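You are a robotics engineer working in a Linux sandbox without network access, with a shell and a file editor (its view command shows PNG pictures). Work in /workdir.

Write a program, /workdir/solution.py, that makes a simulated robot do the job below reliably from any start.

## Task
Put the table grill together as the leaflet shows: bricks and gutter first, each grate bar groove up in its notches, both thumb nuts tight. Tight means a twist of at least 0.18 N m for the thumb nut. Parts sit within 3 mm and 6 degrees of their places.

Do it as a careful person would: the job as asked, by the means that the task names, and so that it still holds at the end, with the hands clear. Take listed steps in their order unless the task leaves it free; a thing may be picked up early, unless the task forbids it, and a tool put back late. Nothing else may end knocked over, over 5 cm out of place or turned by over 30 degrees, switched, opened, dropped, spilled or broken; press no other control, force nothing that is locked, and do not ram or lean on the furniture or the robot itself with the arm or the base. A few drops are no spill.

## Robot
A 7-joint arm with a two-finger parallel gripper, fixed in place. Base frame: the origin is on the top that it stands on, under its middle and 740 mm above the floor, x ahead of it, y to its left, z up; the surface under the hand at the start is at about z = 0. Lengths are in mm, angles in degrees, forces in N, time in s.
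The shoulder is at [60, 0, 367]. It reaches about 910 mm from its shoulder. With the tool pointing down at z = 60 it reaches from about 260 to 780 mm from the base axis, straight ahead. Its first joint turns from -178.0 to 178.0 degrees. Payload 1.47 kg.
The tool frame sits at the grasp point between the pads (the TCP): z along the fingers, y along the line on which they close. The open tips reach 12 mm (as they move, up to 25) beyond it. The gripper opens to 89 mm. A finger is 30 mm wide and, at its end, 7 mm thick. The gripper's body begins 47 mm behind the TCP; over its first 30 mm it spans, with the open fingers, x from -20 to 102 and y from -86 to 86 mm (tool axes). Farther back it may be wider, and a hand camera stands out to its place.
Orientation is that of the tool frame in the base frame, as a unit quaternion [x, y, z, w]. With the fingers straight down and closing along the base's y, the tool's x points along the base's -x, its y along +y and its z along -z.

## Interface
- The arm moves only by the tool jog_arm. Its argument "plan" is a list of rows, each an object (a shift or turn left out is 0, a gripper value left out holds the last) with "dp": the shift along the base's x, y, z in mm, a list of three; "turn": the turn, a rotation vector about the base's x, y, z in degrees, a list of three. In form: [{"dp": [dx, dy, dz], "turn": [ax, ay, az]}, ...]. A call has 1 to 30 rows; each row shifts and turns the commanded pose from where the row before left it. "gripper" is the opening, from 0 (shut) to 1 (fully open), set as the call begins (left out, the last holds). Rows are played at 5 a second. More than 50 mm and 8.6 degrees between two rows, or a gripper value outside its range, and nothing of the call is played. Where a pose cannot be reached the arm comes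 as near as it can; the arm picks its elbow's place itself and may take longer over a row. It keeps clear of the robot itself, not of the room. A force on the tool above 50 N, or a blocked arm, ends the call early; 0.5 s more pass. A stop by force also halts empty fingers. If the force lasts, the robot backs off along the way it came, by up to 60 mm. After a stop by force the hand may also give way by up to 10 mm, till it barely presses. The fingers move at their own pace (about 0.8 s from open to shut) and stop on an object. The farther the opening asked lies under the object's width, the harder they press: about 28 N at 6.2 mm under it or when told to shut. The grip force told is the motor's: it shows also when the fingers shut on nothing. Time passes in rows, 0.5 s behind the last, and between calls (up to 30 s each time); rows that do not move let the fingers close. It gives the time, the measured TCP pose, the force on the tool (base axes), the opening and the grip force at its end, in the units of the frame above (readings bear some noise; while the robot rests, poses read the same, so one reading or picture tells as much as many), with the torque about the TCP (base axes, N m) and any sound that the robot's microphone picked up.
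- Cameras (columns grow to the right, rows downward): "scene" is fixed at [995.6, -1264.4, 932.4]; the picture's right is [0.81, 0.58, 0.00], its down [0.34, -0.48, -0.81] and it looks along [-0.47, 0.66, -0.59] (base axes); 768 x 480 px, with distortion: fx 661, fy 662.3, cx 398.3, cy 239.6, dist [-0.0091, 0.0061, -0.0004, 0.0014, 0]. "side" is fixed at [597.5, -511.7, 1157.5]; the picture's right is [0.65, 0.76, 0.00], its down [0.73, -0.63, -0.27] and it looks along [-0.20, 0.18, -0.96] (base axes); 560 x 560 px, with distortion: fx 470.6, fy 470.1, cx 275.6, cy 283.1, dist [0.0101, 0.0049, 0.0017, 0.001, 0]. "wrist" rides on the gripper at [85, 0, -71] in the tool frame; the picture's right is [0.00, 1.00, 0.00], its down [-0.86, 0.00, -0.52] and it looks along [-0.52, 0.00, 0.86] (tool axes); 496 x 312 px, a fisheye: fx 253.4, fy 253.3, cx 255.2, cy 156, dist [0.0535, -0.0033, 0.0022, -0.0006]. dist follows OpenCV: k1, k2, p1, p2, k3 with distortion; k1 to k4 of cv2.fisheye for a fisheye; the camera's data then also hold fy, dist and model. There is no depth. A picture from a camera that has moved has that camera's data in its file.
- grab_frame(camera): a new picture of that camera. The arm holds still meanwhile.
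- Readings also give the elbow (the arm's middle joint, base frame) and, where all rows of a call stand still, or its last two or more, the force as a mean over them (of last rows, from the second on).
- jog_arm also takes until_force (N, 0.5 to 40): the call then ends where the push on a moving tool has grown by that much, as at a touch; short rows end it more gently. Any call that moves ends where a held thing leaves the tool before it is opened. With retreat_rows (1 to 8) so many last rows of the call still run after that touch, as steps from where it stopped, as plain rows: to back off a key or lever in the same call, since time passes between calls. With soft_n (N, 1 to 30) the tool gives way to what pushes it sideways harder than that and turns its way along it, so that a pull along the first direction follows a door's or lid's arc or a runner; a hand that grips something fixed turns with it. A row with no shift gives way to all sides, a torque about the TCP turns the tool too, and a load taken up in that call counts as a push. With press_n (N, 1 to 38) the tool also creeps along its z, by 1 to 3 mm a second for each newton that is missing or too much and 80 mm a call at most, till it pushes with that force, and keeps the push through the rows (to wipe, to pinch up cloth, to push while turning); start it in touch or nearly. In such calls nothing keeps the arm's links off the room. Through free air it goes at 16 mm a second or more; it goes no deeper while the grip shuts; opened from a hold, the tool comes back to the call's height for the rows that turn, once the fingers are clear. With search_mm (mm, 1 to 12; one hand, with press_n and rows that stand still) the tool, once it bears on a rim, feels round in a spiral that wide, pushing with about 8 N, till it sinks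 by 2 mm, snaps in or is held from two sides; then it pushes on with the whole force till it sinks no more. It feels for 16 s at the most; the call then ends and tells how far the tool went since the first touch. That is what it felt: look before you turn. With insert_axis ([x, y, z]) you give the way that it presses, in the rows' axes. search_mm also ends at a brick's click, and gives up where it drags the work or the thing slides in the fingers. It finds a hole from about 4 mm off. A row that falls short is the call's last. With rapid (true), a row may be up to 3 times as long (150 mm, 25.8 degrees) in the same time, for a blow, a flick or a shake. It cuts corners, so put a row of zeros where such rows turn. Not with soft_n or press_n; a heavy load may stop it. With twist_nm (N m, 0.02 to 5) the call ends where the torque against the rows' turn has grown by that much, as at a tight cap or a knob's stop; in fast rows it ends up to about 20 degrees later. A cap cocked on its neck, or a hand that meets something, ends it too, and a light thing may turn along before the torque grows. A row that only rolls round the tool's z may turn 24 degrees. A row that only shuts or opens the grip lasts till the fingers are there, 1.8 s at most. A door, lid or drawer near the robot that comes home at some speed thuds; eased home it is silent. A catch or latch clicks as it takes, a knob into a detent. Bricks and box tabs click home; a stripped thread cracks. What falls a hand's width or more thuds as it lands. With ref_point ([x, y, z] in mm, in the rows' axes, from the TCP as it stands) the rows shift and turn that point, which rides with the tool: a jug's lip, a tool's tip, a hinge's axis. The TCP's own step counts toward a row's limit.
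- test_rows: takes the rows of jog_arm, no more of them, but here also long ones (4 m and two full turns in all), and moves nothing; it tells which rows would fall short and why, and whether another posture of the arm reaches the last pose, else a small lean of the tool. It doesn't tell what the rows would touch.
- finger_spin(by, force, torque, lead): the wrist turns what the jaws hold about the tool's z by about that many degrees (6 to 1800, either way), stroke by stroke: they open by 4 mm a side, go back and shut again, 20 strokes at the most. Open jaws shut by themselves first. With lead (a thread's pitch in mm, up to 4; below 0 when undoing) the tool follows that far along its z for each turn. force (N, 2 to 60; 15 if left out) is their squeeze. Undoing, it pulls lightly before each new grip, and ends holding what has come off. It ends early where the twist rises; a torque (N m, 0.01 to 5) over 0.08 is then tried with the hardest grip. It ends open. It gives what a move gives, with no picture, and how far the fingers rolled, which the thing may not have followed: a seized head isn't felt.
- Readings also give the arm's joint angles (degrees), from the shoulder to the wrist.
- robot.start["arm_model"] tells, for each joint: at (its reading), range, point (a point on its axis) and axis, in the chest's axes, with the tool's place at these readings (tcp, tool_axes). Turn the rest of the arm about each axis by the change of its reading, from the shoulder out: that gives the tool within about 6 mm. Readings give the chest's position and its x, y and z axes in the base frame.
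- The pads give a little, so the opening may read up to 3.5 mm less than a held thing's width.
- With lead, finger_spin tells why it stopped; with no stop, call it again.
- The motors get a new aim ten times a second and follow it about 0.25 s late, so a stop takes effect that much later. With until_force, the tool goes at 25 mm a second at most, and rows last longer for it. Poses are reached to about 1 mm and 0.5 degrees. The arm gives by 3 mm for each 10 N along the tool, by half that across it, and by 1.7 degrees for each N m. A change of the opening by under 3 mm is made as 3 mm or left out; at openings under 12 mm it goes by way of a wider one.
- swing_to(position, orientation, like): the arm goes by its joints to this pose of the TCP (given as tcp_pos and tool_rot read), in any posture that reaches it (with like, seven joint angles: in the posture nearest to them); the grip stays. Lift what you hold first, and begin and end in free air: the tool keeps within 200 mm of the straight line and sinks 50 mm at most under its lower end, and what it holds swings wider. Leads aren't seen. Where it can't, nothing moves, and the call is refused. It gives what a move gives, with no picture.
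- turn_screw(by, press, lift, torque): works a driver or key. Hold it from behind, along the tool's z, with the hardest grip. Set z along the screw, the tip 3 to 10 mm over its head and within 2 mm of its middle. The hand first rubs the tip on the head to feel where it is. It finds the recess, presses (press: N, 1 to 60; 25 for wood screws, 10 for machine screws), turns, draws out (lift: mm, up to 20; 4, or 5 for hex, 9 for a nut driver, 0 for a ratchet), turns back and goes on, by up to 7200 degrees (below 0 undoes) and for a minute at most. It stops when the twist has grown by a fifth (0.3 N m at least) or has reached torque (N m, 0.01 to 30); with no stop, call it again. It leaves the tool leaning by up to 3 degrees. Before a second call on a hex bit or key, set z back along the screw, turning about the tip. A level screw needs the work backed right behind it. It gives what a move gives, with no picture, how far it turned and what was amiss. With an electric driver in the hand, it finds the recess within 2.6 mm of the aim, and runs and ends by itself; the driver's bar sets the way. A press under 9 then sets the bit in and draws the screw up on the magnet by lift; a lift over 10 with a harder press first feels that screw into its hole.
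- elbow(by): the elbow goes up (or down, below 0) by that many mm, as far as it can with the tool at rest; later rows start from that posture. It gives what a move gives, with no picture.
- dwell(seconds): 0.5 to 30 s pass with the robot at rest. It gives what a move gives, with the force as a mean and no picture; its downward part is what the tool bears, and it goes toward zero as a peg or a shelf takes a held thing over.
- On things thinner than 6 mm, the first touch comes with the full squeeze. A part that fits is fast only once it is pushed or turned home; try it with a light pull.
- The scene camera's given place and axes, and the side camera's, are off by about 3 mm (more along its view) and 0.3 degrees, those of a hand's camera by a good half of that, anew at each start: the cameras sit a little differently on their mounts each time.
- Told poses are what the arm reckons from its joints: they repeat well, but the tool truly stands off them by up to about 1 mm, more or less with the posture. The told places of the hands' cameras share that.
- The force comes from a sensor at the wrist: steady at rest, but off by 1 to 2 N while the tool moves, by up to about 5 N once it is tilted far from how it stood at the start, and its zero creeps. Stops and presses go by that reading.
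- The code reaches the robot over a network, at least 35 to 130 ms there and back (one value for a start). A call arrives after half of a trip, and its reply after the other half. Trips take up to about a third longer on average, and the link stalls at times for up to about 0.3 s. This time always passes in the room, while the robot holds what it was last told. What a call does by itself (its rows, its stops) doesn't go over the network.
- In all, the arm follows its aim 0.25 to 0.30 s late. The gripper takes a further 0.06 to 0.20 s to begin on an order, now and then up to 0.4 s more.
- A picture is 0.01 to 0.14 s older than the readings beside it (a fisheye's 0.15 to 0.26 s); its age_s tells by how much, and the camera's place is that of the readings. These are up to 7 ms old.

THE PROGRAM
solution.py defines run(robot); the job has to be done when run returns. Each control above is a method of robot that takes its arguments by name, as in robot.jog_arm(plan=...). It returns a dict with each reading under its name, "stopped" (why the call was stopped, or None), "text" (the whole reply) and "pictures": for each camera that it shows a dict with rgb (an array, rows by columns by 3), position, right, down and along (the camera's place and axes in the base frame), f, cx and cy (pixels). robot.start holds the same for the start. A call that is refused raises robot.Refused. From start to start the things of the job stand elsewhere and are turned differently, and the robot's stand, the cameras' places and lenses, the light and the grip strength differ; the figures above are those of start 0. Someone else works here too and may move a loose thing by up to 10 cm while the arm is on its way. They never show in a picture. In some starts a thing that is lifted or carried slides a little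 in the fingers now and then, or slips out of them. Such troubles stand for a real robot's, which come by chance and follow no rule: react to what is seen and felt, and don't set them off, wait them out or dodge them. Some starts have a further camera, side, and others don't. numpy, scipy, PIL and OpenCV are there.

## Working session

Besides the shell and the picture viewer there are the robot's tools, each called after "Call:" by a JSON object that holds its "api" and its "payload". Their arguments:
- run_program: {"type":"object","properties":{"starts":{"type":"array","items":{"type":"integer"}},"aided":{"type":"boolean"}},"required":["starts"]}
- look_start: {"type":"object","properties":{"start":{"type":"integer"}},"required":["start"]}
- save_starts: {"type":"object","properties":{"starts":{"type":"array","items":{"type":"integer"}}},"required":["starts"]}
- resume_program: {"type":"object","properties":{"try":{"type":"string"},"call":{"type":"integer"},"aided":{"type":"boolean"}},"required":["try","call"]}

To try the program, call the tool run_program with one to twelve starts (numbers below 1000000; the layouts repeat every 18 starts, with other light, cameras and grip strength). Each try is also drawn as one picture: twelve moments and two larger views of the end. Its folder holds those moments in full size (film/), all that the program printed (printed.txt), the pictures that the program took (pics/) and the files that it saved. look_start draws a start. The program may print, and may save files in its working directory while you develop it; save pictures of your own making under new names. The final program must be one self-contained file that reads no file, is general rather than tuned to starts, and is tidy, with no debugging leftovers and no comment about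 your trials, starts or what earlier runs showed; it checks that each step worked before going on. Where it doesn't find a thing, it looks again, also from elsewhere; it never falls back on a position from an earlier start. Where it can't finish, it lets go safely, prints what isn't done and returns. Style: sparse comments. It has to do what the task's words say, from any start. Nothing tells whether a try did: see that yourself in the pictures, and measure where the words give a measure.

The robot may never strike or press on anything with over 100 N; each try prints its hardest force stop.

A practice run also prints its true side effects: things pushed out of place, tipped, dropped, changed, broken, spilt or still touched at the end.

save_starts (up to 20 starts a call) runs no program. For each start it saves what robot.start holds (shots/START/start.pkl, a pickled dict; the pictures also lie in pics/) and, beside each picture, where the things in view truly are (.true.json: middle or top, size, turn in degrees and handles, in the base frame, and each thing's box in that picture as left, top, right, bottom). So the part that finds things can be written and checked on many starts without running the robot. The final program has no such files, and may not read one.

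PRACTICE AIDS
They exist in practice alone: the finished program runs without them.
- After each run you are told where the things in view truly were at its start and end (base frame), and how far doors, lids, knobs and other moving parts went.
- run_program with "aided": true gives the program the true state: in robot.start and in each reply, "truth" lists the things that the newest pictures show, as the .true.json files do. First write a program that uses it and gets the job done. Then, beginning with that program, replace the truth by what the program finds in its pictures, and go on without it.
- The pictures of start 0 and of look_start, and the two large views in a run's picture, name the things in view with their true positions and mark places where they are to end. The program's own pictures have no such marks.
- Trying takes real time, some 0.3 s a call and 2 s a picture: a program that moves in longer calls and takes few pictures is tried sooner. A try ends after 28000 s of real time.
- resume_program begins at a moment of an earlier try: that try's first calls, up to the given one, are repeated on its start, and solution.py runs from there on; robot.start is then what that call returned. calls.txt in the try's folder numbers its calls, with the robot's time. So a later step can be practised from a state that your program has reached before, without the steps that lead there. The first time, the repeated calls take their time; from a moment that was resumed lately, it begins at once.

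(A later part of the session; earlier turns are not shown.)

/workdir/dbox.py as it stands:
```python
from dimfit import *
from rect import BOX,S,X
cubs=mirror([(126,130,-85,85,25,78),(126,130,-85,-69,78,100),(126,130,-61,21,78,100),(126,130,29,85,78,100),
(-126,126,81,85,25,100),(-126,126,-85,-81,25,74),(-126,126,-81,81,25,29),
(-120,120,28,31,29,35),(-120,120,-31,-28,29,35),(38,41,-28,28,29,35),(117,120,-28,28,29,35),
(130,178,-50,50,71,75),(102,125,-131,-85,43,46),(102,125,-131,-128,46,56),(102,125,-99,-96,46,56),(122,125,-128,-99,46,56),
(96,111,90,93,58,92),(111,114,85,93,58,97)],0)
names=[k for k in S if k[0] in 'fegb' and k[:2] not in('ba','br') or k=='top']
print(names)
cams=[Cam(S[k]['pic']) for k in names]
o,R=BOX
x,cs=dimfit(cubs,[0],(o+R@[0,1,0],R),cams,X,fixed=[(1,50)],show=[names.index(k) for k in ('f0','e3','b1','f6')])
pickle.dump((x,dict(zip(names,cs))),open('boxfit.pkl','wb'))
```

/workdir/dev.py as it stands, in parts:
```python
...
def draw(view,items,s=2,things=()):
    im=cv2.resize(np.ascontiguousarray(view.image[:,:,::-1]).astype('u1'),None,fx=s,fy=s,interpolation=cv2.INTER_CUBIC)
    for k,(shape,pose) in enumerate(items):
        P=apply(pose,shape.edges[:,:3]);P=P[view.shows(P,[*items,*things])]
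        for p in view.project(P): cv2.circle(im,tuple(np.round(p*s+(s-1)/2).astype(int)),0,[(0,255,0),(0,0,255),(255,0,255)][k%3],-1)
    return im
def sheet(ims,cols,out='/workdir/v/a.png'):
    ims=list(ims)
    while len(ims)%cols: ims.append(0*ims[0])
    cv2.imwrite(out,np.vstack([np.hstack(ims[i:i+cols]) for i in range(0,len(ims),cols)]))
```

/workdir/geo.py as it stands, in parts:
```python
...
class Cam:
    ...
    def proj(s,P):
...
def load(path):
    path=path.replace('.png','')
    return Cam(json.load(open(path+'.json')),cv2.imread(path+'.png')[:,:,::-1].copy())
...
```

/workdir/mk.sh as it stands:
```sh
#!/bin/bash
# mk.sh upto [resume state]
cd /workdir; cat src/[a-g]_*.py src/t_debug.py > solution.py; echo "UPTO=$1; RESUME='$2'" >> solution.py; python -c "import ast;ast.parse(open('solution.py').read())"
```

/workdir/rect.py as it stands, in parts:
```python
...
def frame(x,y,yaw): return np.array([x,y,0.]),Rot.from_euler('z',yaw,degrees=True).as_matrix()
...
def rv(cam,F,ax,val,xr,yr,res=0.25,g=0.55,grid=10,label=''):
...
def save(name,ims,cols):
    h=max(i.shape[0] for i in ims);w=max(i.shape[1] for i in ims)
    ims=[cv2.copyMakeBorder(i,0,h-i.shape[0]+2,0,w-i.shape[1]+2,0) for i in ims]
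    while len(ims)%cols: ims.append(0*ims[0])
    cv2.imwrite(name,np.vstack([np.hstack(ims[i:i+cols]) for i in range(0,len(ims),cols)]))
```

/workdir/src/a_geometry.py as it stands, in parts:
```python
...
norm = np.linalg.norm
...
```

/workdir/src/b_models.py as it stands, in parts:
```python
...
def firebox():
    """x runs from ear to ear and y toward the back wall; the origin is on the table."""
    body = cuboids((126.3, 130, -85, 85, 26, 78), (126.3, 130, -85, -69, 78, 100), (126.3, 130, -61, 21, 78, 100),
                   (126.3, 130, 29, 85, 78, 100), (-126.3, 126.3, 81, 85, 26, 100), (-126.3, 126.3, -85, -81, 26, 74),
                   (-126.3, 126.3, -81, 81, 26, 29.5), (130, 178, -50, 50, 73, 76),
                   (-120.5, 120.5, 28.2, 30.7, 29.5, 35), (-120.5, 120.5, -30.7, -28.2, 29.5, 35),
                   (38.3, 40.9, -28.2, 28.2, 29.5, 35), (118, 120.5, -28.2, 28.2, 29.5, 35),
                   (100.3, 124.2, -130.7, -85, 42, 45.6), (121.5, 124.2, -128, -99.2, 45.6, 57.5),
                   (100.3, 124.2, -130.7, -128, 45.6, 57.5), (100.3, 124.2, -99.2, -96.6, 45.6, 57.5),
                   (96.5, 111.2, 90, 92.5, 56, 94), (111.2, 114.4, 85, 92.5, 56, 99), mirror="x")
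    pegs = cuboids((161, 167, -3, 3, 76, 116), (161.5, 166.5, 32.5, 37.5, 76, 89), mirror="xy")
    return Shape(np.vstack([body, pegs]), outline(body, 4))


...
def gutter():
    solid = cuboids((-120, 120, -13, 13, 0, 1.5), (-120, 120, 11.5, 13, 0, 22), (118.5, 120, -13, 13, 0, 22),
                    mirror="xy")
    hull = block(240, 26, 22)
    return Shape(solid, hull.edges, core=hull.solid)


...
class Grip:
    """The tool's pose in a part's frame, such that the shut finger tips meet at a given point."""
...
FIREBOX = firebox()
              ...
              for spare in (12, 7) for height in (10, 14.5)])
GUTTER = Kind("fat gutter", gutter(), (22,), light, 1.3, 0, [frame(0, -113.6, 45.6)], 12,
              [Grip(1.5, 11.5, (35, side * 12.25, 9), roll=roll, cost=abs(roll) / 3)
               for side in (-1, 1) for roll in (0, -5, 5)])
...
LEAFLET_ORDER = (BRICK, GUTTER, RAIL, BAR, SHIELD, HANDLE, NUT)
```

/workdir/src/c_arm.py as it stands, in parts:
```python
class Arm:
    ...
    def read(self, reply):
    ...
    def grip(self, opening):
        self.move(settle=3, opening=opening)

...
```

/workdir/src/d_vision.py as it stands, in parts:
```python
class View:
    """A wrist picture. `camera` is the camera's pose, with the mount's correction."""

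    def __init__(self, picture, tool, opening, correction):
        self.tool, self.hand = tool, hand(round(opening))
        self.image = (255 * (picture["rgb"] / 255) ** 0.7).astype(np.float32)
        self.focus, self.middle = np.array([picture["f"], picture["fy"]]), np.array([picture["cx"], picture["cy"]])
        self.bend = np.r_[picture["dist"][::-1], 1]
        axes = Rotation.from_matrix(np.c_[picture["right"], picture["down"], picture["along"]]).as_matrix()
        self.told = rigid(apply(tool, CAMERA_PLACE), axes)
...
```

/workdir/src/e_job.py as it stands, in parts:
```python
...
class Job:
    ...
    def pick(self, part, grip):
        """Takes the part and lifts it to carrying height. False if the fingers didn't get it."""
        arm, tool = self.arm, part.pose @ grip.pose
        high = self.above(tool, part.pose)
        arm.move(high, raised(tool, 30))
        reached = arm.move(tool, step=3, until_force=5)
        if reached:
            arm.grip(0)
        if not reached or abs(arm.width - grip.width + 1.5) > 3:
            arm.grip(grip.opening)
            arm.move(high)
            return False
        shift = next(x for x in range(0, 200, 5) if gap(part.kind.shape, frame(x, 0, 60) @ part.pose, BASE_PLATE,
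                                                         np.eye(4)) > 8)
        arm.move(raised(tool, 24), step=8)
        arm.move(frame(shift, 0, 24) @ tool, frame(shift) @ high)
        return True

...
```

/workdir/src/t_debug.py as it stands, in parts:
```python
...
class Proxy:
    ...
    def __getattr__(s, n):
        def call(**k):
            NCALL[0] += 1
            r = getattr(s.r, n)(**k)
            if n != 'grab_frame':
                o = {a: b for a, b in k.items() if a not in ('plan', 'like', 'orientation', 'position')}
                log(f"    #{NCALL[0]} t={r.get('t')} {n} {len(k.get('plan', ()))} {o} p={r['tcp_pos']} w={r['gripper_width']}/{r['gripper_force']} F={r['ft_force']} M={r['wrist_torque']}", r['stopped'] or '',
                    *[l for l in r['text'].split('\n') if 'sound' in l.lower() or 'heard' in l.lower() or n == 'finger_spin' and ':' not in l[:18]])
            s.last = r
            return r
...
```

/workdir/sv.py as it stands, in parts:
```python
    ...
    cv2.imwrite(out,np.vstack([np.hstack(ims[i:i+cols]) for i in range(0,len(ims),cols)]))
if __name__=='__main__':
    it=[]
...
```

```bash
cd /workdir && grep -v '^    #' runs/010_start0/log.txt | sed -n '20,200p' | cut -c1-150; grep '^    #' runs/010_start0/log.txt | sed -n '19,34p' | cut -c1-220
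```

```text
  refine fat gutter share 0.76 change [-0.24  1.95 -0.    0.   -0.   -0.48] at [235.68 107.58  -0.  ] 2.38
  refine notched rail share 0.79 change [-0.09 -0.91 -0.   -0.   -0.   -0.56] at [317.87 -13.26   6.  ] -4.31
  refine notched rail share 0.78 change [-1.43 -1.48 -0.    0.   -0.   -0.59] at [314.5  -57.75   6.  ] -4.34
  LOOK 24 aim error [-0.03 -0.33 -0.11 -0.2  -0.   -0.  ]
  refine grate bar share 0.67 change [ 0.64 -0.34  0.    0.    0.    0.11] at [ 267.61 -626.24   13.  ] 95.40
  refine grate bar share 0.81 change [ 1.61 -0.3   0.   -0.    0.   -0.04] at [ 411.48 -613.28   13.  ] 95.25
  refine grate bar share 0.87 change [ 1.68 -0.33  0.    0.    0.   -0.08] at [ 303.5  -623.21   13.  ] 95.21
  refine grate bar share 0.83 change [ 0.63 -0.17  0.   -0.    0.    0.06] at [ 447.43 -610.27   13.  ] 95.35
  refine grate bar share 0.92 change [-0.85  0.05  0.    0.    0.   -0.05] at [ 339.36 -619.76   13.  ] 95.24
  refine grate bar share 0.88 change [-0.   -1.26 -0.   -0.    0.    0.01] at [ 376.58 -616.8    13.  ] 95.30
  refine grate bar share 0.94 change [ 1.43 -0.85  0.    0.   -0.   -0.09] at [ 232.04 -629.41   13.  ] 95.20
  LOOK 27 aim error [-0.44 -0.44  0.09 -0.21 -0.04 -0.15]
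  LOOK 30 aim error [-0.35 -0.04  0.38  0.11 -0.1   0.01]
  LOOK 33 aim error [-0.15 -0.34  0.28  0.1   0.36  0.12]
  refine grate bar share 0.53 change [ 0.88 -1.49  0.   -0.   -0.   -0.01] at [ 490.43 -525.35   13.  ] 95.29
  refine grate bar share 0.62 change [-1.98 -2.68  0.   -0.    0.   -1.58] at [ 439.92 -527.99   13.  ] 95.48
  LOOK 36 aim error [-0.13 -0.43 -0.11 -0.11 -0.07  0.09]
  refine grate bar share 0.91 change [-0.22 -0.4   0.    0.   -0.   -0.01] at [ 303.75 -623.09   13.  ] 95.29
  refine grate bar share 0.96 change [-1.02 -0.33 -0.    0.   -0.   -0.  ] at [ 267.75 -625.89   13.  ] 95.29
  refine grate bar share 0.87 change [ 1.53 -0.58  0.    0.   -0.   -0.04] at [ 339.77 -619.33   13.  ] 95.25
  refine grate bar share 0.78 change [ 1.37  0.25 -0.    0.    0.    0.23] at [ 374.95 -615.56   13.  ] 95.53
  refine grate bar share 0.92 change [-0.21  1.26 -0.    0.   -0.    0.1 ] at [ 232.1  -629.24   13.  ] 95.40
  refine grate bar share 0.93 change [ 0.83 -0.56  0.   -0.   -0.   -0.07] at [ 447.81 -610.03   13.  ] 95.22
  refine grate bar share 0.89 change [ 0.1  -0.78  0.   -0.    0.   -0.19] at [ 412.1  -612.74   13.  ] 95.11
  refine grate bar share 0.35 change [-0.5  -0.66  0.    0.   -0.   -0.07] at [ 500.04 -629.35   13.  ] 95.23
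  LOOK 39 aim error [-0.23 -0.23 -0.31  0.13  0.01  0.08]
  refine grate bar share 0.84 change [ 1.01  1.07  0.   -0.   -0.   -0.09] at [ 448.17 -610.     13.  ] 95.21
  refine grate bar share 0.80 change [-0.13  0.5   0.   -0.   -0.   -0.26] at [ 412.85 -619.09   13.  ] 95.03
  refine grate bar share 0.86 change [ 4.27  0.78  0.   -0.   -0.    0.02] at [ 376.15 -616.73   13.  ] 95.32
  refine grate bar share 0.82 change [ 3.17 -1.33  0.   -0.   -0.   -1.9 ] at [ 340.26 -619.6    13.  ] 95.15
  refine grate bar share 0.66 change [ 0.7  -1.61 -0.   -0.    0.   -0.14] at [ 304.86 -624.06   13.  ] 95.16
  refine grate bar share 0.96 change [ 0.42 -0.96  0.    0.    0.   -0.12] at [ 268.24 -626.4    13.  ] 95.18
  refine grate bar share 0.79 change [-1.67 -1.2  -0.    0.    0.   -0.04] at [ 482.67 -606.46   13.  ] 95.25
PREPARED call 39 [ 0.08 -0.7  -2.52 -0.09  0.09  0.02] [0, 0, 0, 0, 0, 0, 0]
  plan firebrick grip 1 take psi -177 give psi -96
  LOOK 43 aim error [-0.29  0.34  0.13 -0.11 -0.   -0.  ]
  refine firebrick share 1.00 change [-0.55  0.03 -0.   -0.   -0.    0.12] at [ 457.34 -460.85   -0.  ] -176.79
  LOOK 51 aim error [-0.03 -0.06 -0.37  0.02  0.16  0.03]
  refine firebrick share 0.99 change [-0.13 -0.05  0.3   0.01 -0.75  0.04] at [ 253.31 -295.79  129.33] -95.55
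  refine box share 0.88 change [ 0.25  0.21  0.   -0.    0.   -0.06] at [ 253.14 -296.09   -0.02] 84.39
  inserted True [ 0.06  0.2  -0.16 -0.2   0.02  0.06]
  LOOK 57 aim error [-0.1   0.3   0.22  0.08 -0.08  0.  ]
  refine firebrick share 1.00 change [ 0.77  0.1   0.34  0.07 -0.31  0.09] at [ 253.36 -296.93   29.67] -95.46
DONE firebrick call 57 real 92 [-0.83 -0.3   0.19  0.14  0.28  0.14]
  plan firebrick grip 1 take psi 174 give psi 84
  LOOK 61 aim error [-0.71 -0.18 -0.07 -0.23 -0.1  -0.16]
  refine firebrick share 1.00 change [-0.35  0.16 -0.   -0.   -0.   -0.08] at [ 488.84 -374.21   -0.  ] 174.12
  LOOK 69 aim error [-0.29  0.29  0.03 -0.07 -0.08 -0.07]
  refine firebrick share 0.98 change [-0.38  0.13  0.23 -0.07 -0.23 -0.04] at [ 245.27 -375.4   129.8 ] 84.36
  refine box share 0.77 change [-1.03 -0.23  0.   -0.    0.    0.01] at [ 253.27 -297.13   -0.02] 84.41
  inserted True [ 0.29  0.34 -0.5   0.27 -0.09 -0.05]
  LOOK 75 aim error [ 0.4  -0.5  -1.   -0.01 -0.16 -0.  ]
  refine firebrick share 1.00 change [ 0.99 -0.14  0.3  -0.1  -0.08 -0.21] at [ 245.46 -374.86   29.3 ] 84.15
DONE firebrick call 75 real 121 [ 1.28  0.2  -0.19  0.17 -0.17 -0.26]
  plan firebrick grip 1 take psi -180 give psi -96
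  LOOK 79 aim error [-0.25 -0.28 -0.37  0.    0.    0.21]
  refine firebrick share 0.99 change [-0.15  0.64 -0.   -0.   -0.    0.27] at [ 483.3  -288.36   -0.  ] -179.37
  LOOK 87 aim error [ 0.29 -0.3  -0.17  0.17 -0.01 -0.08]
  refine firebrick share 0.95 change [ 0.06  0.04  0.41  0.02 -0.3  -0.08] at [ 261.29 -218.16  129.42] -95.60
  refine box share 0.78 change [ 0.46  0.24  0.   -0.   -0.    0.06] at [ 253.07 -296.65   -0.02] 84.47
  inserted True [ 0.06 -0.17 -0.15 -0.29 -0.03 -0.06]
  LOOK 93 aim error [-0.2  -0.1   0.02 -0.01 -0.16  0.  ]
  refine firebrick share 1.00 change [ 0.29 -0.03  0.39  0.16  0.35 -0.08] at [ 260.51 -217.95   29.7 ] -95.68
DONE firebrick call 93 real 147 [-0.35  0.19  0.24  0.13 -0.31 -0.15]
  plan fat gutter grip 3 take psi 2 give psi -96
  LOOK 97 aim error [-0.24  0.02 -0.08  0.12 -0.23  0.02]
  refine fat gutter share 0.95 change [-1.09 -0.38  0.   -0.   -0.    0.06] at [234.61 107.16  -0.  ] 2.44
  LOOK 105 aim error [ 0.24  0.11 -0.49  0.02  0.16  0.11]
  refine fat gutter share 0.93 change [ 0.48 -0.25  0.68  0.14 -0.46 -0.03] at [ 366.51 -307.74  129.13] -95.40
  refine box share 0.69 change [ 0.04  0.17  0.    0.   -0.    0.1 ] at [ 252.91 -296.6    -0.02] 84.57
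  LOOK 111 aim error [-0.49 -0.28  0.14 -0.28 -0.23  0.03]
  refine fat gutter share 0.95 change [ 0.09  0.07 -0.11 -0.03 -0.16  0.07] at [ 365.59 -307.76  130.15] -95.47
  refine box share 0.61 change [ 0.1  -2.32  0.    0.   -0.   -0.13] at [ 255.24 -296.72   -0.02] 84.44
  inserted True [ 0.21 -0.13 -0.06  0.12  0.3   0.09]
  LOOK 117 aim error [ 0.2   0.4   0.32 -0.31  0.34 -0.  ]
  refine fat gutter share 1.00 change [ 0.53  0.36  0.94  0.27 -0.5   0.16] at [ 368.46 -308.48   46.45] -95.31
DONE fat gutter call 117 real 183 [-0.75 -0.23  0.87 -0.39  0.19  0.25]
  plan notched rail grip 0 take psi -94 give psi 174
  LOOK 121 aim error [-0.3  -0.15 -0.22  0.01  0.16  0.21]
  refine notched rail share 0.81 change [ 0.53 -1.87 -0.   -0.   -0.   -0.09] at [314.11 -57.85   6.  ] 175.57
  LOOK 129 aim error [-0.03 -0.01  0.28  0.13 -0.01  0.06]
  refine notched rail share 0.89 change [ 0.28  0.27  0.36 -0.04 -1.39 -0.46] at [ 320.6  -302.69  129.93] 84.96
  refine box share 0.81 change [ 0.39  1.52  0.   -0.   -0.    0.04] at [ 253.76 -296.18   -0.02] 84.48
  inserted True [ 0.18 -0.05 -0.45 -0.12 -0.1   0.02]
  LOOK 135 aim error [ 0.1   0.2  -0.17  0.    0.    0.  ]
  refine notched rail share 0.78 change [-0.22  0.36  0.3  -0.3   0.09 -0.03] at [ 318.15 -302.43   63.83] 84.47
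DONE notched rail call 135 real 209 [-0.04  0.31 -0.15 -0.42 -0.01 -0.01]
  plan notched rail grip 0 take psi -94 give psi 174
  LOOK 139 aim error [-0.27 -0.44 -0.02  0.08 -0.08  0.02]
  refine notched rail share 0.82 change [ 0.61 -0.3  -0.   -0.   -0.   -0.  ] at [317.29 -12.92   6.  ] 175.68
  refine notched rail share 0.51 change [ 0.2  -0.27  0.   -0.   -0.   -0.02] at [317.69 -18.98   6.  ] 175.66
  LOOK 147 aim error [ 0.02  0.05  0.08  0.13  0.11 -0.09]
  refine notched rail share 0.83 change [ 0.13  0.51  0.48 -0.1  -0.62 -0.14] at [ 229.17 -293.07  129.6 ] 84.53
  refine box share 0.72 change [ 0.01  0.21  0.    0.   -0.   -0.03] at [ 253.56 -296.15   -0.02] 84.45
  inserted True [ 0.07 -0.44 -0.08 -0.17  0.13  0.08]
  LOOK 153 aim error [-0.6  0.5 -0.5  0.   0.   0. ]
  refine notched rail share 0.83 change [ 0.4  -0.03 -0.72 -1.55 -0.09 -0.07] at [ 229.19 -293.3    63.18] 84.46
DONE notched rail call 153 real 238 [ 0.47 -0.47 -0.8  -1.72  0.04  0.01]
    #28 t=48.2 swing_to 0 {} p=[331.5, -66.3, 220.0] w=88.8/0.0 F=[0.2, 0.0, -0.1] M=[-0.01, 0.02, 0.01] 
    #29 t=49.2 jog_arm 2 {} p=[331.6, -66.4, 220.7] w=88.8/0.0 F=[0.1, 0.1, -0.1] M=[0.0, 0.01, -0.01] 
    #31 t=52.0 swing_to 0 {} p=[352.2, -295.4, 220.8] w=88.8/0.0 F=[0.0, 0.0, -0.2] M=[0.01, -0.01, 0.0] 
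    #32 t=53.8 jog_arm 2 {} p=[351.8, -296.7, 220.6] w=88.8/0.0 F=[-0.4, 0.3, 0.0] M=[-0.03, -0.05, -0.01] 
    #34 t=57.2 swing_to 0 {} p=[423.0, -541.7, 209.1] w=88.8/0.0 F=[-0.8, 0.2, -0.5] M=[-0.04, -0.11, 0.05] 
    #35 t=58.2 jog_arm 2 {} p=[423.2, -541.2, 209.1] w=88.8/0.0 F=[-0.5, 0.5, -0.2] M=[-0.07, -0.07, 0.02] 
    #37 t=60.2 swing_to 0 {} p=[253.2, -580.8, 209.0] w=88.8/0.1 F=[-0.7, 0.4, 0.0] M=[-0.03, -0.09, 0.04] 
    #38 t=61.2 jog_arm 2 {} p=[253.1, -581.0, 208.9] w=88.8/0.0 F=[-0.3, 0.2, -0.3] M=[-0.04, -0.04, 0.01] 
    #40 t=63.2 jog_arm 1 {'gripper': 0.7432432432432433} p=[253.2, -580.9, 208.9] w=65.9/0.0 F=[-0.3, 0.3, -0.3] M=[-0.05, -0.04, 0.01] 
    #41 t=65.9 swing_to 0 {} p=[456.5, -460.3, 166.4] w=65.9/0.0 F=[-0.1, 0.3, 0.0] M=[-0.03, -0.03, -0.01] 
    #42 t=66.9 jog_arm 2 {} p=[456.5, -460.5, 166.7] w=65.9/0.1 F=[-0.3, 0.1, 0.0] M=[-0.01, -0.05, -0.01] 
    #44 t=68.5 jog_arm 5 {} p=[457.3, -460.8, 67.2] w=65.9/0.0 F=[-0.4, 0.4, 0.1] M=[-0.06, -0.06, 0.01] 
    #45 t=71.1 jog_arm 10 {'until_force': 5} p=[456.8, -460.8, 36.4] w=65.9/0.0 F=[-0.1, 0.1, -0.2] M=[0.0, -0.02, -0.02] 
    #46 t=72.7 jog_arm 3 {'gripper': 0.0} p=[457.0, -461.2, 36.8] w=54.0/27.8 F=[-0.2, 0.0, 0.3] M=[0.03, 0.01, 0.0] 
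    #47 t=74.1 jog_arm 3 {} p=[457.6, -460.8, 60.1] w=54.0/27.9 F=[-0.4, 0.1, -1.4] M=[-0.01, -0.05, 0.01] 
    #48 t=75.8 jog_arm 5 {} p=[456.9, -461.3, 166.3] w=54.0/28.1 F=[-0.4, 0.2, -1.7] M=[-0.02, -0.06, 0.0] 
```

View /workdir/runs/010_start0/film.png

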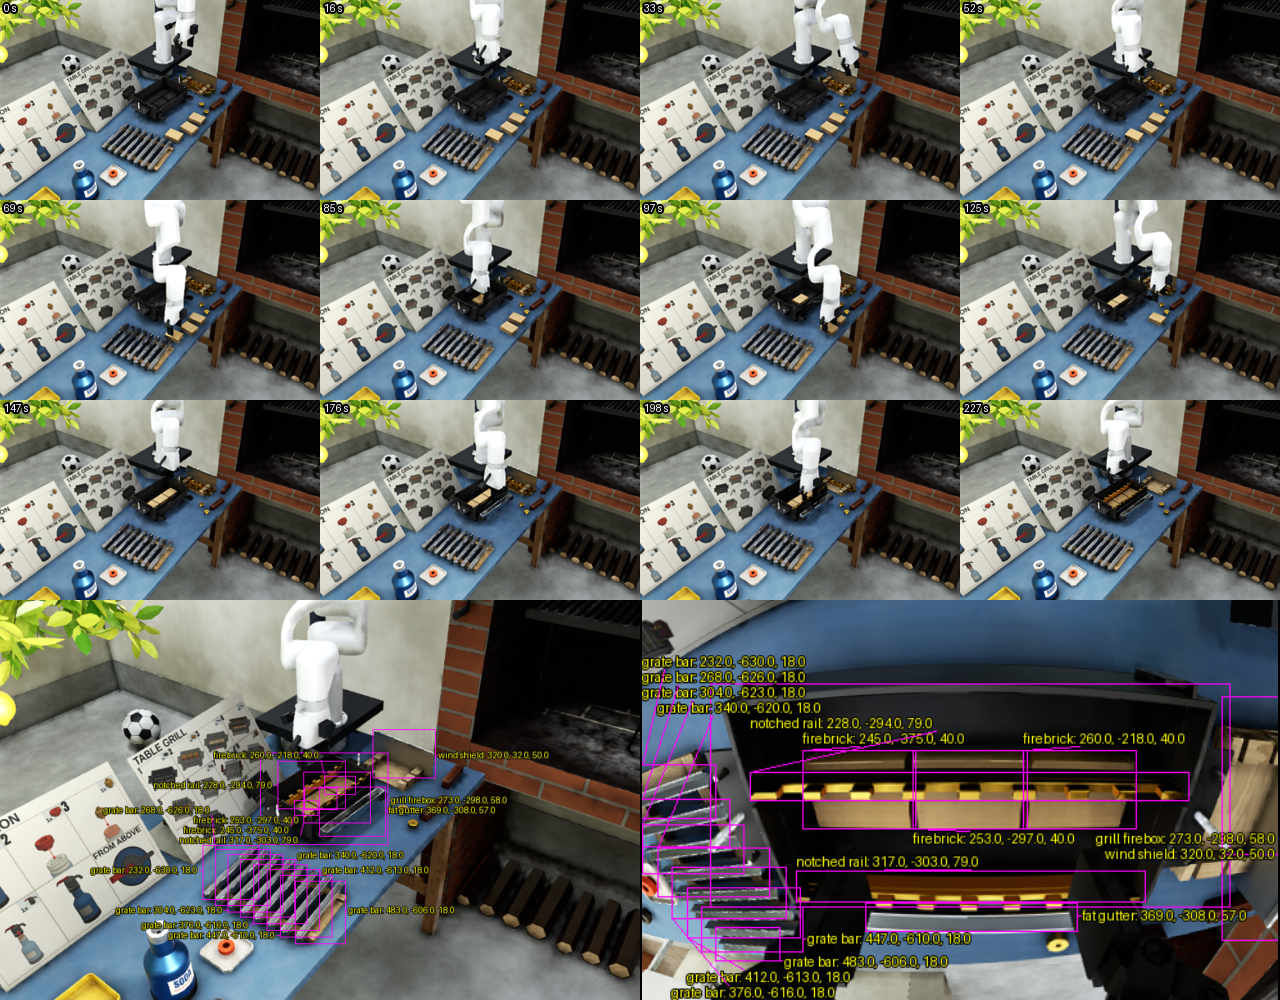

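```bash
cd /workdir && grep '^    #' runs/010_start0/log.txt | awk '{n=substr($1,2)+0} n>=98&&n<=134' | cut -c5-260; cat >> dev.py <<'E'
def rundir(r): return glob.glob(f'/workdir/runs/{r}*')[0] if not r.startswith('/') else r
def loadview(r,n):
    d=pickle.load(open(f'{rundir(r)}/view{n:04d}.pkl','rb'));v=View(d['pic'],d['pose'],d['w'],d['state']['correction']);v.state=d['state'];return v
def fits(r,n):
    f=open(f'{rundir(r)}/fits.pkl','rb');o=[]
    try:
        while 1:
            x=pickle.load(f)
            if x[0]==n:o.append(x[1:])
    except EOFError: return o
SH={k.name:k.shape for k in LEAFLET_ORDER};SH['box']=FIREBOX
def show(r,ns,cols=2,s=2,marks=True):
    ims=[]
    for n in ns:
        v=loadview(r,n);im=draw(v,[(SH[k],q) for k,p,q in fits(r,n)] if marks else [],s);cv2.putText(im,f'{r} {n}',(4,16),0,0.5,(0,255,255),1);ims.append(im)
    sheet(ims,cols)
if __name__=='__main__': show(sys.argv[1],[int(x) for x in sys.argv[3:]],2 if sys.argv[2]!='s' else 3,2 if sys.argv[2]!='s' else 1,sys.argv[2]=='m')
E
python dev.py 010 m 105 111 117 129
```

```text
#98 t=152.3 jog_arm 5 {} p=[269.3, 120.8, 62.9] w=12.8/0.0 F=[-0.5, -0.1, 0.2] M=[0.02, -0.08, -0.01] 
#99 t=154.9 jog_arm 10 {'until_force': 5} p=[268.8, 120.2, 33.3] w=12.8/0.0 F=[-0.5, 0.1, 0.0] M=[-0.01, -0.07, 0.0] 
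#100 t=156.5 jog_arm 3 {'gripper': 0.0} p=[268.9, 120.2, 33.5] w=2.7/25.2 F=[-0.6, -0.4, -0.2] M=[0.06, -0.13, 0.0] 
#101 t=157.7 jog_arm 3 {} p=[268.5, 120.3, 57.2] w=2.7/25.4 F=[-0.4, 0.3, -1.1] M=[-0.03, -0.09, -0.01] 
#102 t=159.5 jog_arm 6 {} p=[303.9, 120.5, 164.1] w=2.7/25.0 F=[-0.2, -0.1, -1.1] M=[0.04, -0.06, -0.01] 
#103 t=161.8 swing_to 0 {} p=[374.3, -344.2, 163.6] w=2.7/25.0 F=[-0.6, 0.0, -1.0] M=[0.0, -0.1, -0.01] 
#104 t=162.8 jog_arm 2 {} p=[375.2, -343.5, 163.0] w=2.7/25.2 F=[-0.3, -0.2, -0.9] M=[0.01, -0.06, -0.02] 
#106 t=164.5 jog_arm 4 {} p=[374.3, -342.4, 96.6] w=2.7/26.0 F=[-0.6, -0.1, -1.1] M=[-0.01, -0.1, -0.01] 
#107 t=166.1 jog_arm 10 {'until_force': 3} p=[375.2, -343.1, 91.0] w=2.7/25.2 F=[-0.5, 0.0, 0.4] M=[-0.03, -0.02, 0.0] stopped in row 5: the force on the tool changed by as much as was asked; the commanded pose now lies on the row's line, as far along as t
#108 t=167.3 jog_arm 3 {} p=[373.6, -342.4, 164.7] w=2.7/25.4 F=[-0.1, -0.1, -1.1] M=[-0.01, 0.01, -0.01] 
#109 t=168.1 swing_to 0 {} p=[374.2, -343.1, 164.2] w=2.7/25.4 F=[-0.4, -0.1, -0.9] M=[-0.02, -0.05, -0.01] 
#110 t=169.1 jog_arm 2 {} p=[374.2, -343.1, 164.3] w=2.7/25.7 F=[-0.2, 0.0, -0.9] M=[-0.02, -0.03, -0.01] 
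#112 t=170.8 jog_arm 4 {} p=[377.0, -343.0, 96.5] w=2.7/24.7 F=[-0.6, 0.0, -1.0] M=[-0.03, -0.08, 0.01] 
#113 t=173.6 jog_arm 10 {'until_force': 3} p=[376.8, -343.5, 79.4] w=2.7/25.6 F=[-0.9, 0.1, 1.1] M=[0.24, -0.09, 0.02] stopped in row 10: the force on the tool changed by as much as was asked; the commanded pose now lies on the row's line, as far along as 
#114 t=174.8 jog_arm 3 {'gripper': 0.09572072072072073} p=[376.9, -343.4, 79.4] w=8.0/0.2 F=[-0.5, 0.1, -0.3] M=[-0.01, -0.06, -0.01] 
#115 t=175.9 jog_arm 3 {} p=[376.6, -342.7, 164.1] w=8.0/0.0 F=[-0.5, 0.5, -0.1] M=[-0.07, -0.05, 0.0] 
#116 t=176.9 jog_arm 2 {} p=[377.0, -343.1, 164.2] w=8.0/0.0 F=[-0.5, 0.1, -0.1] M=[0.0, -0.06, -0.01] 
#118 t=178.5 jog_arm 1 {'gripper': 0.9009009009009009} p=[377.0, -343.0, 164.1] w=79.6/0.0 F=[-0.3, 0.0, -0.1] M=[0.0, -0.05, -0.01] 
#119 t=180.1 swing_to 0 {} p=[314.0, -57.6, 169.5] w=79.6/0.1 F=[-0.5, -0.5, -0.1] M=[0.06, -0.08, 0.01] 
#120 t=181.1 jog_arm 2 {} p=[314.2, -57.9, 169.2] w=79.6/0.0 F=[-0.5, -0.1, -0.3] M=[0.01, -0.07, 0.0] 
#122 t=182.9 jog_arm 5 {} p=[313.7, -58.3, 74.8] w=79.6/0.0 F=[-0.2, -0.1, 0.2] M=[0.0, -0.03, -0.02] 
#123 t=185.5 jog_arm 10 {'until_force': 5} p=[313.5, -57.9, 45.2] w=79.6/0.0 F=[-0.5, -0.2, 0.1] M=[0.03, -0.07, -0.01] 
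#124 t=187.1 jog_arm 3 {'gripper': 0.0} p=[313.8, -57.9, 45.3] w=72.5/28.0 F=[-0.3, -0.1, 0.1] M=[0.03, -0.24, -0.01] 
#125 t=188.3 jog_arm 3 {} p=[313.2, -57.7, 69.8] w=72.5/27.8 F=[-0.3, -0.2, -2.7] M=[0.03, -0.04, 0.0] 
#126 t=189.9 jog_arm 5 {} p=[312.9, -57.7, 168.9] w=72.5/26.9 F=[-0.6, -0.5, -2.7] M=[0.08, -0.06, 0.0] 
#127 t=191.9 swing_to 0 {} p=[319.6, -303.3, 169.5] w=72.5/27.6 F=[-0.3, -0.2, -2.4] M=[0.03, -0.05, 0.0] 
#128 t=192.9 jog_arm 2 {} p=[319.9, -303.0, 169.7] w=72.5/27.9 F=[-0.2, -0.1, -2.5] M=[0.0, -0.03, -0.01] 
#130 t=194.4 jog_arm 3 {} p=[318.2, -302.5, 130.5] w=72.5/27.5 F=[-0.2, 0.0, -2.6] M=[0.02, -0.03, -0.01] 
#131 t=198.2 jog_arm 15 {'until_force': 3} p=[318.7, -302.6, 103.3] w=72.5/27.6 F=[-0.4, -0.2, -2.2] M=[-0.02, -0.05, -0.01] stopped in row 15: the force on the tool changed by as much as was asked; the commanded pose now lies on the row's line, as far alo
#132 t=199.6 jog_arm 3 {'gripper': 0.8896396396396397} p=[318.7, -302.7, 103.2] w=79.2/0.2 F=[-0.3, -0.2, 0.0] M=[0.02, -0.03, -0.01] 
#133 t=200.8 jog_arm 3 {} p=[318.7, -302.4, 170.2] w=79.2/0.0 F=[-0.5, -0.3, -0.1] M=[0.04, -0.07, -0.02] 
#134 t=201.8 jog_arm 2 {} p=[318.8, -302.4, 169.6] w=79.2/0.0 F=[-0.5, 0.0, -0.3] M=[0.0, -0.07, -0.02] 
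```

View /workdir/v/a.png

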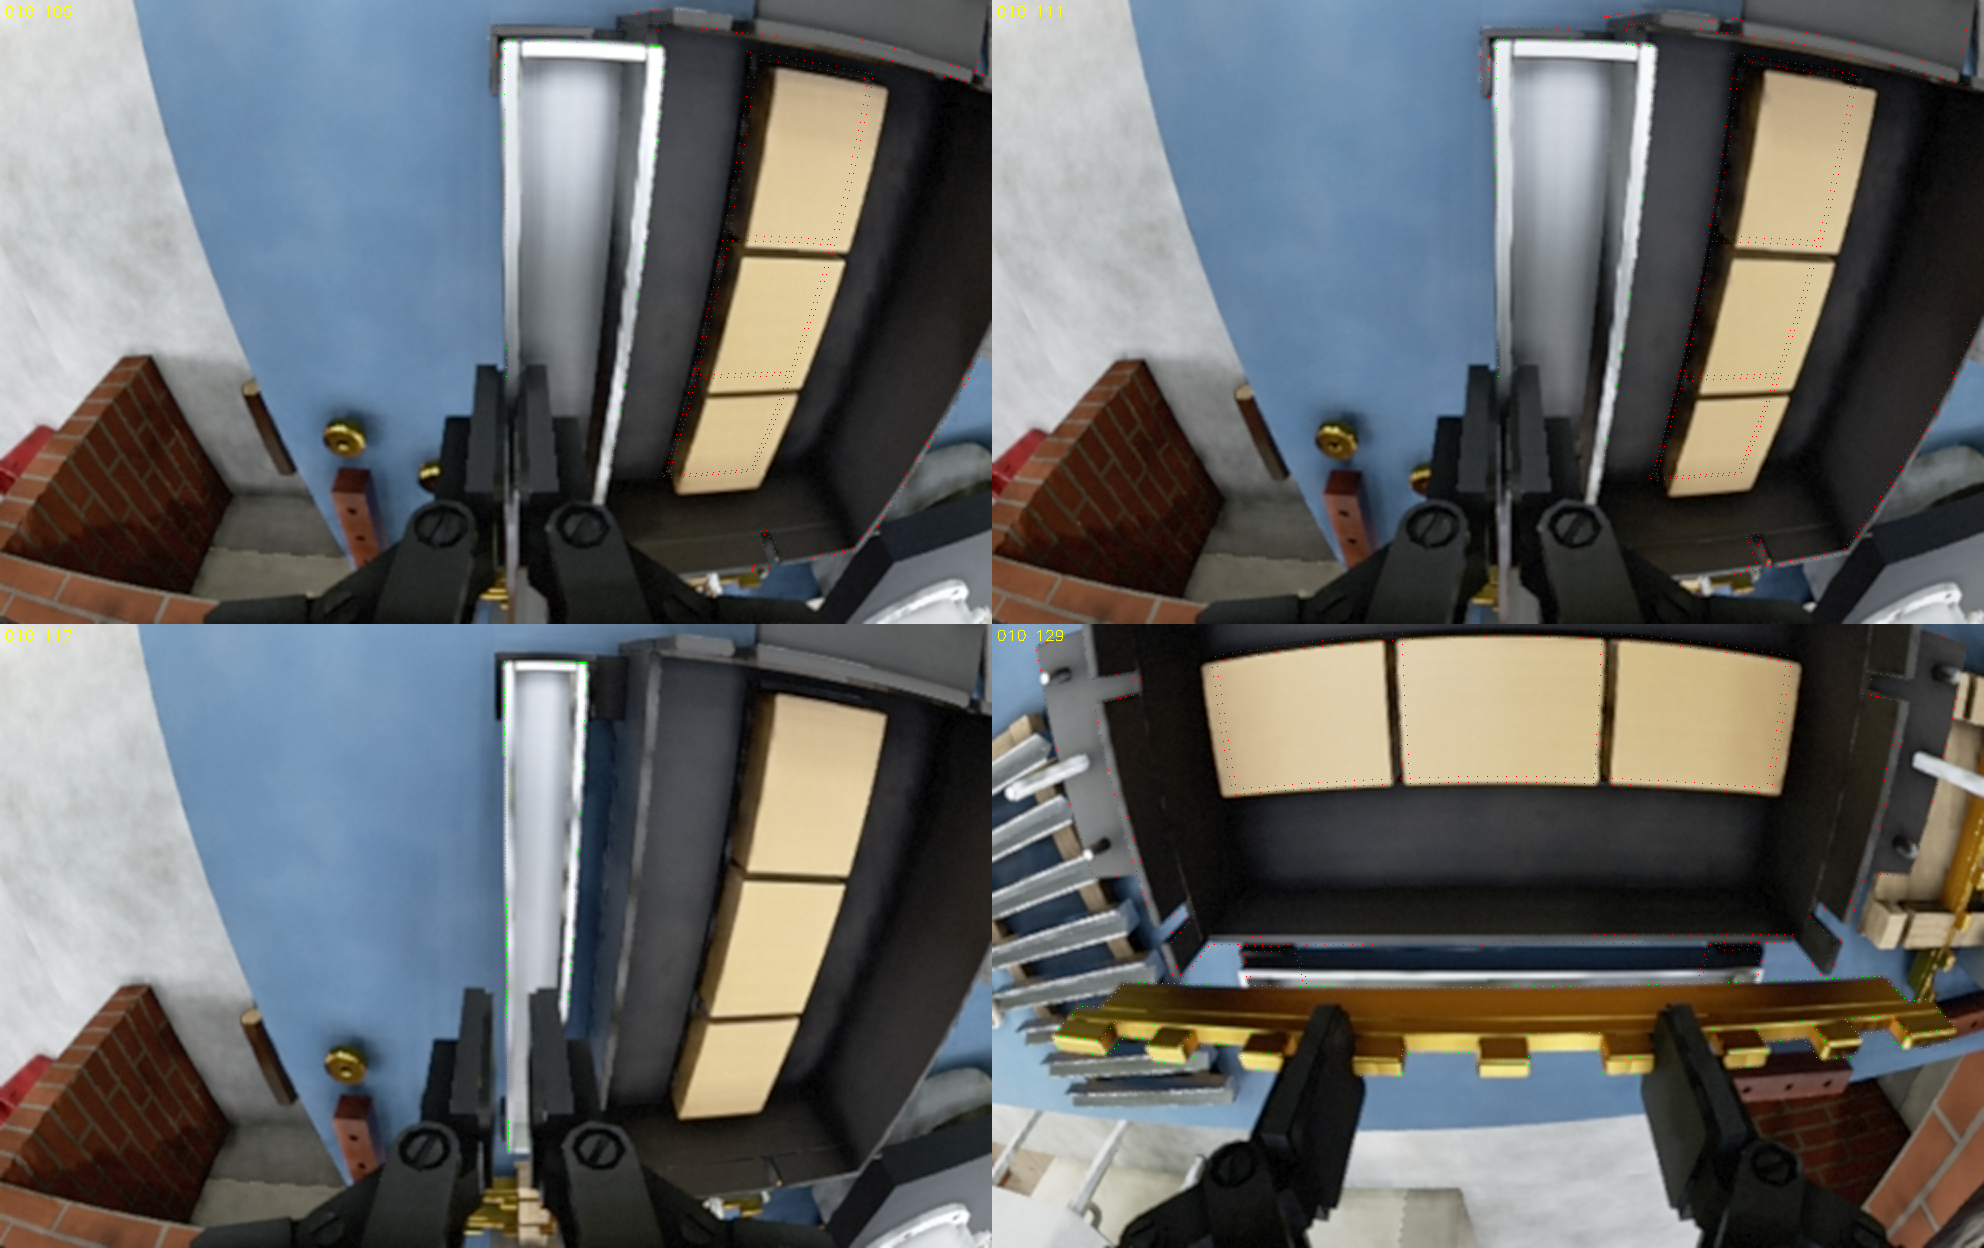

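```bash
cd /workdir && sed -i 's/(102,125,-131,-85,43,46),(102,125,-131,-128,46,56),(102,125,-99,-96,46,56),(122,125,-128,-99,46,56)/(100,124,-133,-85,43,46),(100,124,-133,-130.5,46,58),(100,124,-101.5,-99,46,58),(121.5,124,-130.5,-101.5,46,58)/' dbox.py && cp boxfit.pkl boxfit_old.pkl && python dbox.py && cat > t.py <<'E'
from rect import *
x,cs=pickle.load(open('boxfit.pkl','rb'))
F=frame(253.2,-296.6,84.46)
ims=[]
for k,c in cs.items():
    for sx in (1,-1):
        P=F[0]+F[1]@[112*sx,-116,58];uv=c.proj(P);d=np.linalg.norm(P-c.pos)
        if 20<uv[0]<476 and 20<uv[1]<200 and d<230: ims.append((d,rv(c,F,'z',58,(90,135) if sx>0 else (-135,-90),(-140,-80),0.15,0.5,5,k)))
ims.sort(key=lambda a:a[0]);save('v/a.png',[i for _,i in ims[:10]],5)
E
python t.py
```

```text
['b0', 'b1', 'b2', 'b3', 'e0', 'e1', 'e2', 'e3', 'e4', 'e5', 'e6', 'f0', 'f1', 'f2', 'f3', 'f5', 'f6', 'f7', 'f8', 'g0', 'g1', 'g2', 'top']
median 0.268444761633873 pose [ 0.05  -0.309  0.096  0.052  0.031 -0.528] he [-0.17  -0.875 -2.377 -0.152  0.11   0.02 ] bias -0.3060865177179244 view sd [0.204 0.189 0.341 0.042 0.028 0.029]
u 38->38.36(0.04,592)  41->40.80(0.04,542)  96->96.46(0.12,115)  100->100.09(0.08,649)  111->111.17(0.12,41)  114->114.38(0.10,73)  117->117.95(0.09,379)  120->120.38(0.09,401)  121.5->121.19(0.10,228)  124->124.19(0.09,315)  126->126.42(0.09,1814)  130->129.95(0.09,1759)  178->178.05(0.12,553)
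v -133->-132.61(0.14,277)  -130.5->-130.02(0.14,231)  -101.5->-101.72(0.12,172)  -99->-99.11(0.12,238)  -85->-84.51(0.10,1752)  -81->-81.03(0.10,1304)  -69->-68.83(0.11,205)  -61->-61.10(0.11,183)  -50->-49.76(0.09,264)  -31->-30.77(0.07,1168)  -28->-28.26(0.07,1069)  21->21.08(0.07,186)  28->28.19(0.05,1114)  29->28.85(0.08,180)  31->30.51(0.05,1176)  50->50.00(0.01,277)  81->81.14(0.05,1008)  85->84.77(0.05,1348)  90->90.39(0.09,65)  93->92.43(0.07,212)
z 25->25.89(0.39,555)  35->35.49(0.38,6433)  43->42.90(0.38,363)  46->44.65(0.40,224)  58->58.32(0.38,992)  71->73.13(0.38,209)  74->74.61(0.38,2422)  75->76.27(0.38,885)  78->78.08(0.39,149)  92->94.63(0.40,98)  97->99.54(0.41,55)  100->100.14(0.38,3971)
```

View /workdir/v/a.png

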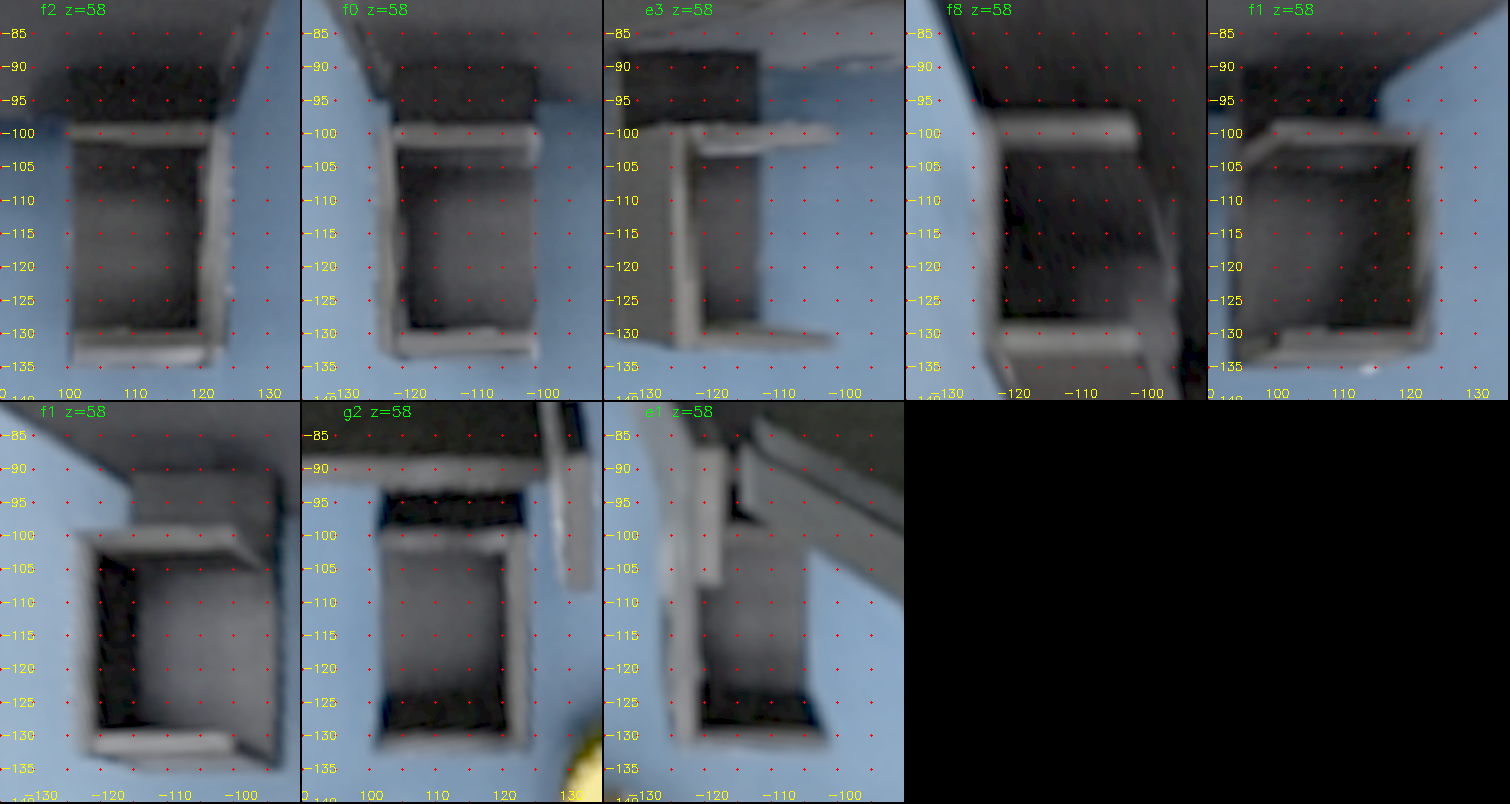

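```bash
cd /workdir && python - <<'E'
s=open('src/b_models.py').read()
s=s.replace("""(100.3, 124.2, -130.7, -85, 42, 45.6), (121.5, 124.2, -128, -99.2, 45.6, 57.5),
                   (100.3, 124.2, -130.7, -128, 45.6, 57.5), (100.3, 124.2, -99.2, -96.6, 45.6, 57.5),""","""(100, 124, -132.8, -85, 43, 46), (121.2, 124, -130, -101.8, 46, 58),
                   (100, 124, -132.8, -130, 46, 58), (100, 124, -101.8, -99, 46, 58),""")
s=s.replace("frame(0, -113.6, 45.6)","frame(0, -116, 46)").replace("Grip(1.5, 11.5, (35, side * 12.25, 9)","Grip(2.5, 10.5, (35, side * 11.75, 9)")
s=s.replace("(-120, 120, 11.5, 13, 0, 22), (118.5, 120","(-120, 120, 10.5, 13, 0, 22), (117.5, 120")
open('src/b_models.py','w').write(s)
s=open('src/e_job.py').read()
s=s.replace("abs(arm.width - grip.width + 1.5) > 3","abs(arm.width - grip.width) > 2")
open('src/e_job.py','w').write(s)
s=open('src/t_debug.py').read()
s=s.replace("r['stopped'] or ''","(r['stopped'] or '')[:45]")
open('src/t_debug.py','w').write(s)
E
./mk.sh 5 /workdir/runs/010_start0/state0153.pkl
```

```text
(no output)
```

Call:
{"api": "resume_program", "payload": {"try": "010_start0", "call": 153}}

```text
start 0: the program ran to its end; ended at 265 s after 24 calls; force stops 0; side effects: none; picture: runs/011_start0/film.png
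truly, at the start (base frame, mm): grill firebox middle [273.0, -298.0, 58.0], turned 85.0 degrees; firebrick middle [457.0, -461.0, 11.0], turned -177.0 degrees; firebrick middle [488.0, -374.0, 11.0], turned 174.0 degrees; firebrick middle [483.0, -288.0, 11.0], turned -179.0 degrees; fat gutter middle [235.0, 107.0, 11.0], turned -177.0 degrees; notched rail middle [314.0, -58.0, 20.0], turned 176.0 degrees; notched rail middle [317.0, -13.0, 20.0], turned 176.0 degrees; wind shield middle [320.0, 32.0, 50.0], turned 176.0 degrees; grate bar middle [483.0, -606.0, 18.0], turned -175.0 degrees; grate bar middle [447.0, -610.0, 18.0], turned -175.0 degrees; grate bar middle [412.0, -613.0, 18.0], turned -175.0 degrees; grate bar middle [376.0, -616.0, 18.0], turned -175.0 degrees; grate bar middle [340.0, -620.0, 18.0], turned -175.0 degrees; grate bar middle [304.0, -623.0, 18.0], turned -175.0 degrees; grate bar middle [268.0, -626.0, 18.0], turned -175.0 degrees; grate bar middle [232.0, -630.0, 18.0], turned -175.0 degrees
truly, at the end (base frame, mm): grill firebox middle [273.0, -298.0, 58.0], turned 85.0 degrees; firebrick middle [253.0, -297.0, 40.0], turned -95.0 degrees; firebrick middle [245.0, -375.0, 40.0], turned 84.0 degrees; firebrick middle [260.0, -218.0, 40.0], turned -96.0 degrees; fat gutter middle [369.0, -308.0, 57.0], turned 85.0 degrees; notched rail middle [317.0, -303.0, 79.0], turned 85.0 degrees; notched rail middle [228.0, -294.0, 79.0], turned 85.0 degrees; wind shield middle [320.0, 32.0, 50.0], turned 176.0 degrees; grate bar middle [483.0, -606.0, 18.0], turned -175.0 degrees; grate bar middle [447.0, -610.0, 18.0], turned -175.0 degrees; grate bar middle [412.0, -613.0, 18.0], turned -175.0 degrees; grate bar middle [376.0, -616.0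, 18.0], turned -175.0 degrees; grate bar middle [340.0, -620.0, 18.0], turned -175.0 degrees; grate bar middle [304.0, -623.0, 18.0], turned -175.0 degrees; grate bar middle [268.0, -626.0, 18.0], turned -175.0 degrees; grate bar middle [232.0, -630.0, 18.0], turned -175.0 degrees
", line 826, in g
    r = f(*a, **k)
  File "solution.py", line 782, in install
    part, plan = self.approach(kind, seat)
                 ~~~~~~~~~~~~~^^^^^^^^^^^^
  File "solution.py", line 733, in approach
    raise Trouble(f"no {kind.name} was found")
<run_path>.Trouble: no grate bar was found
```

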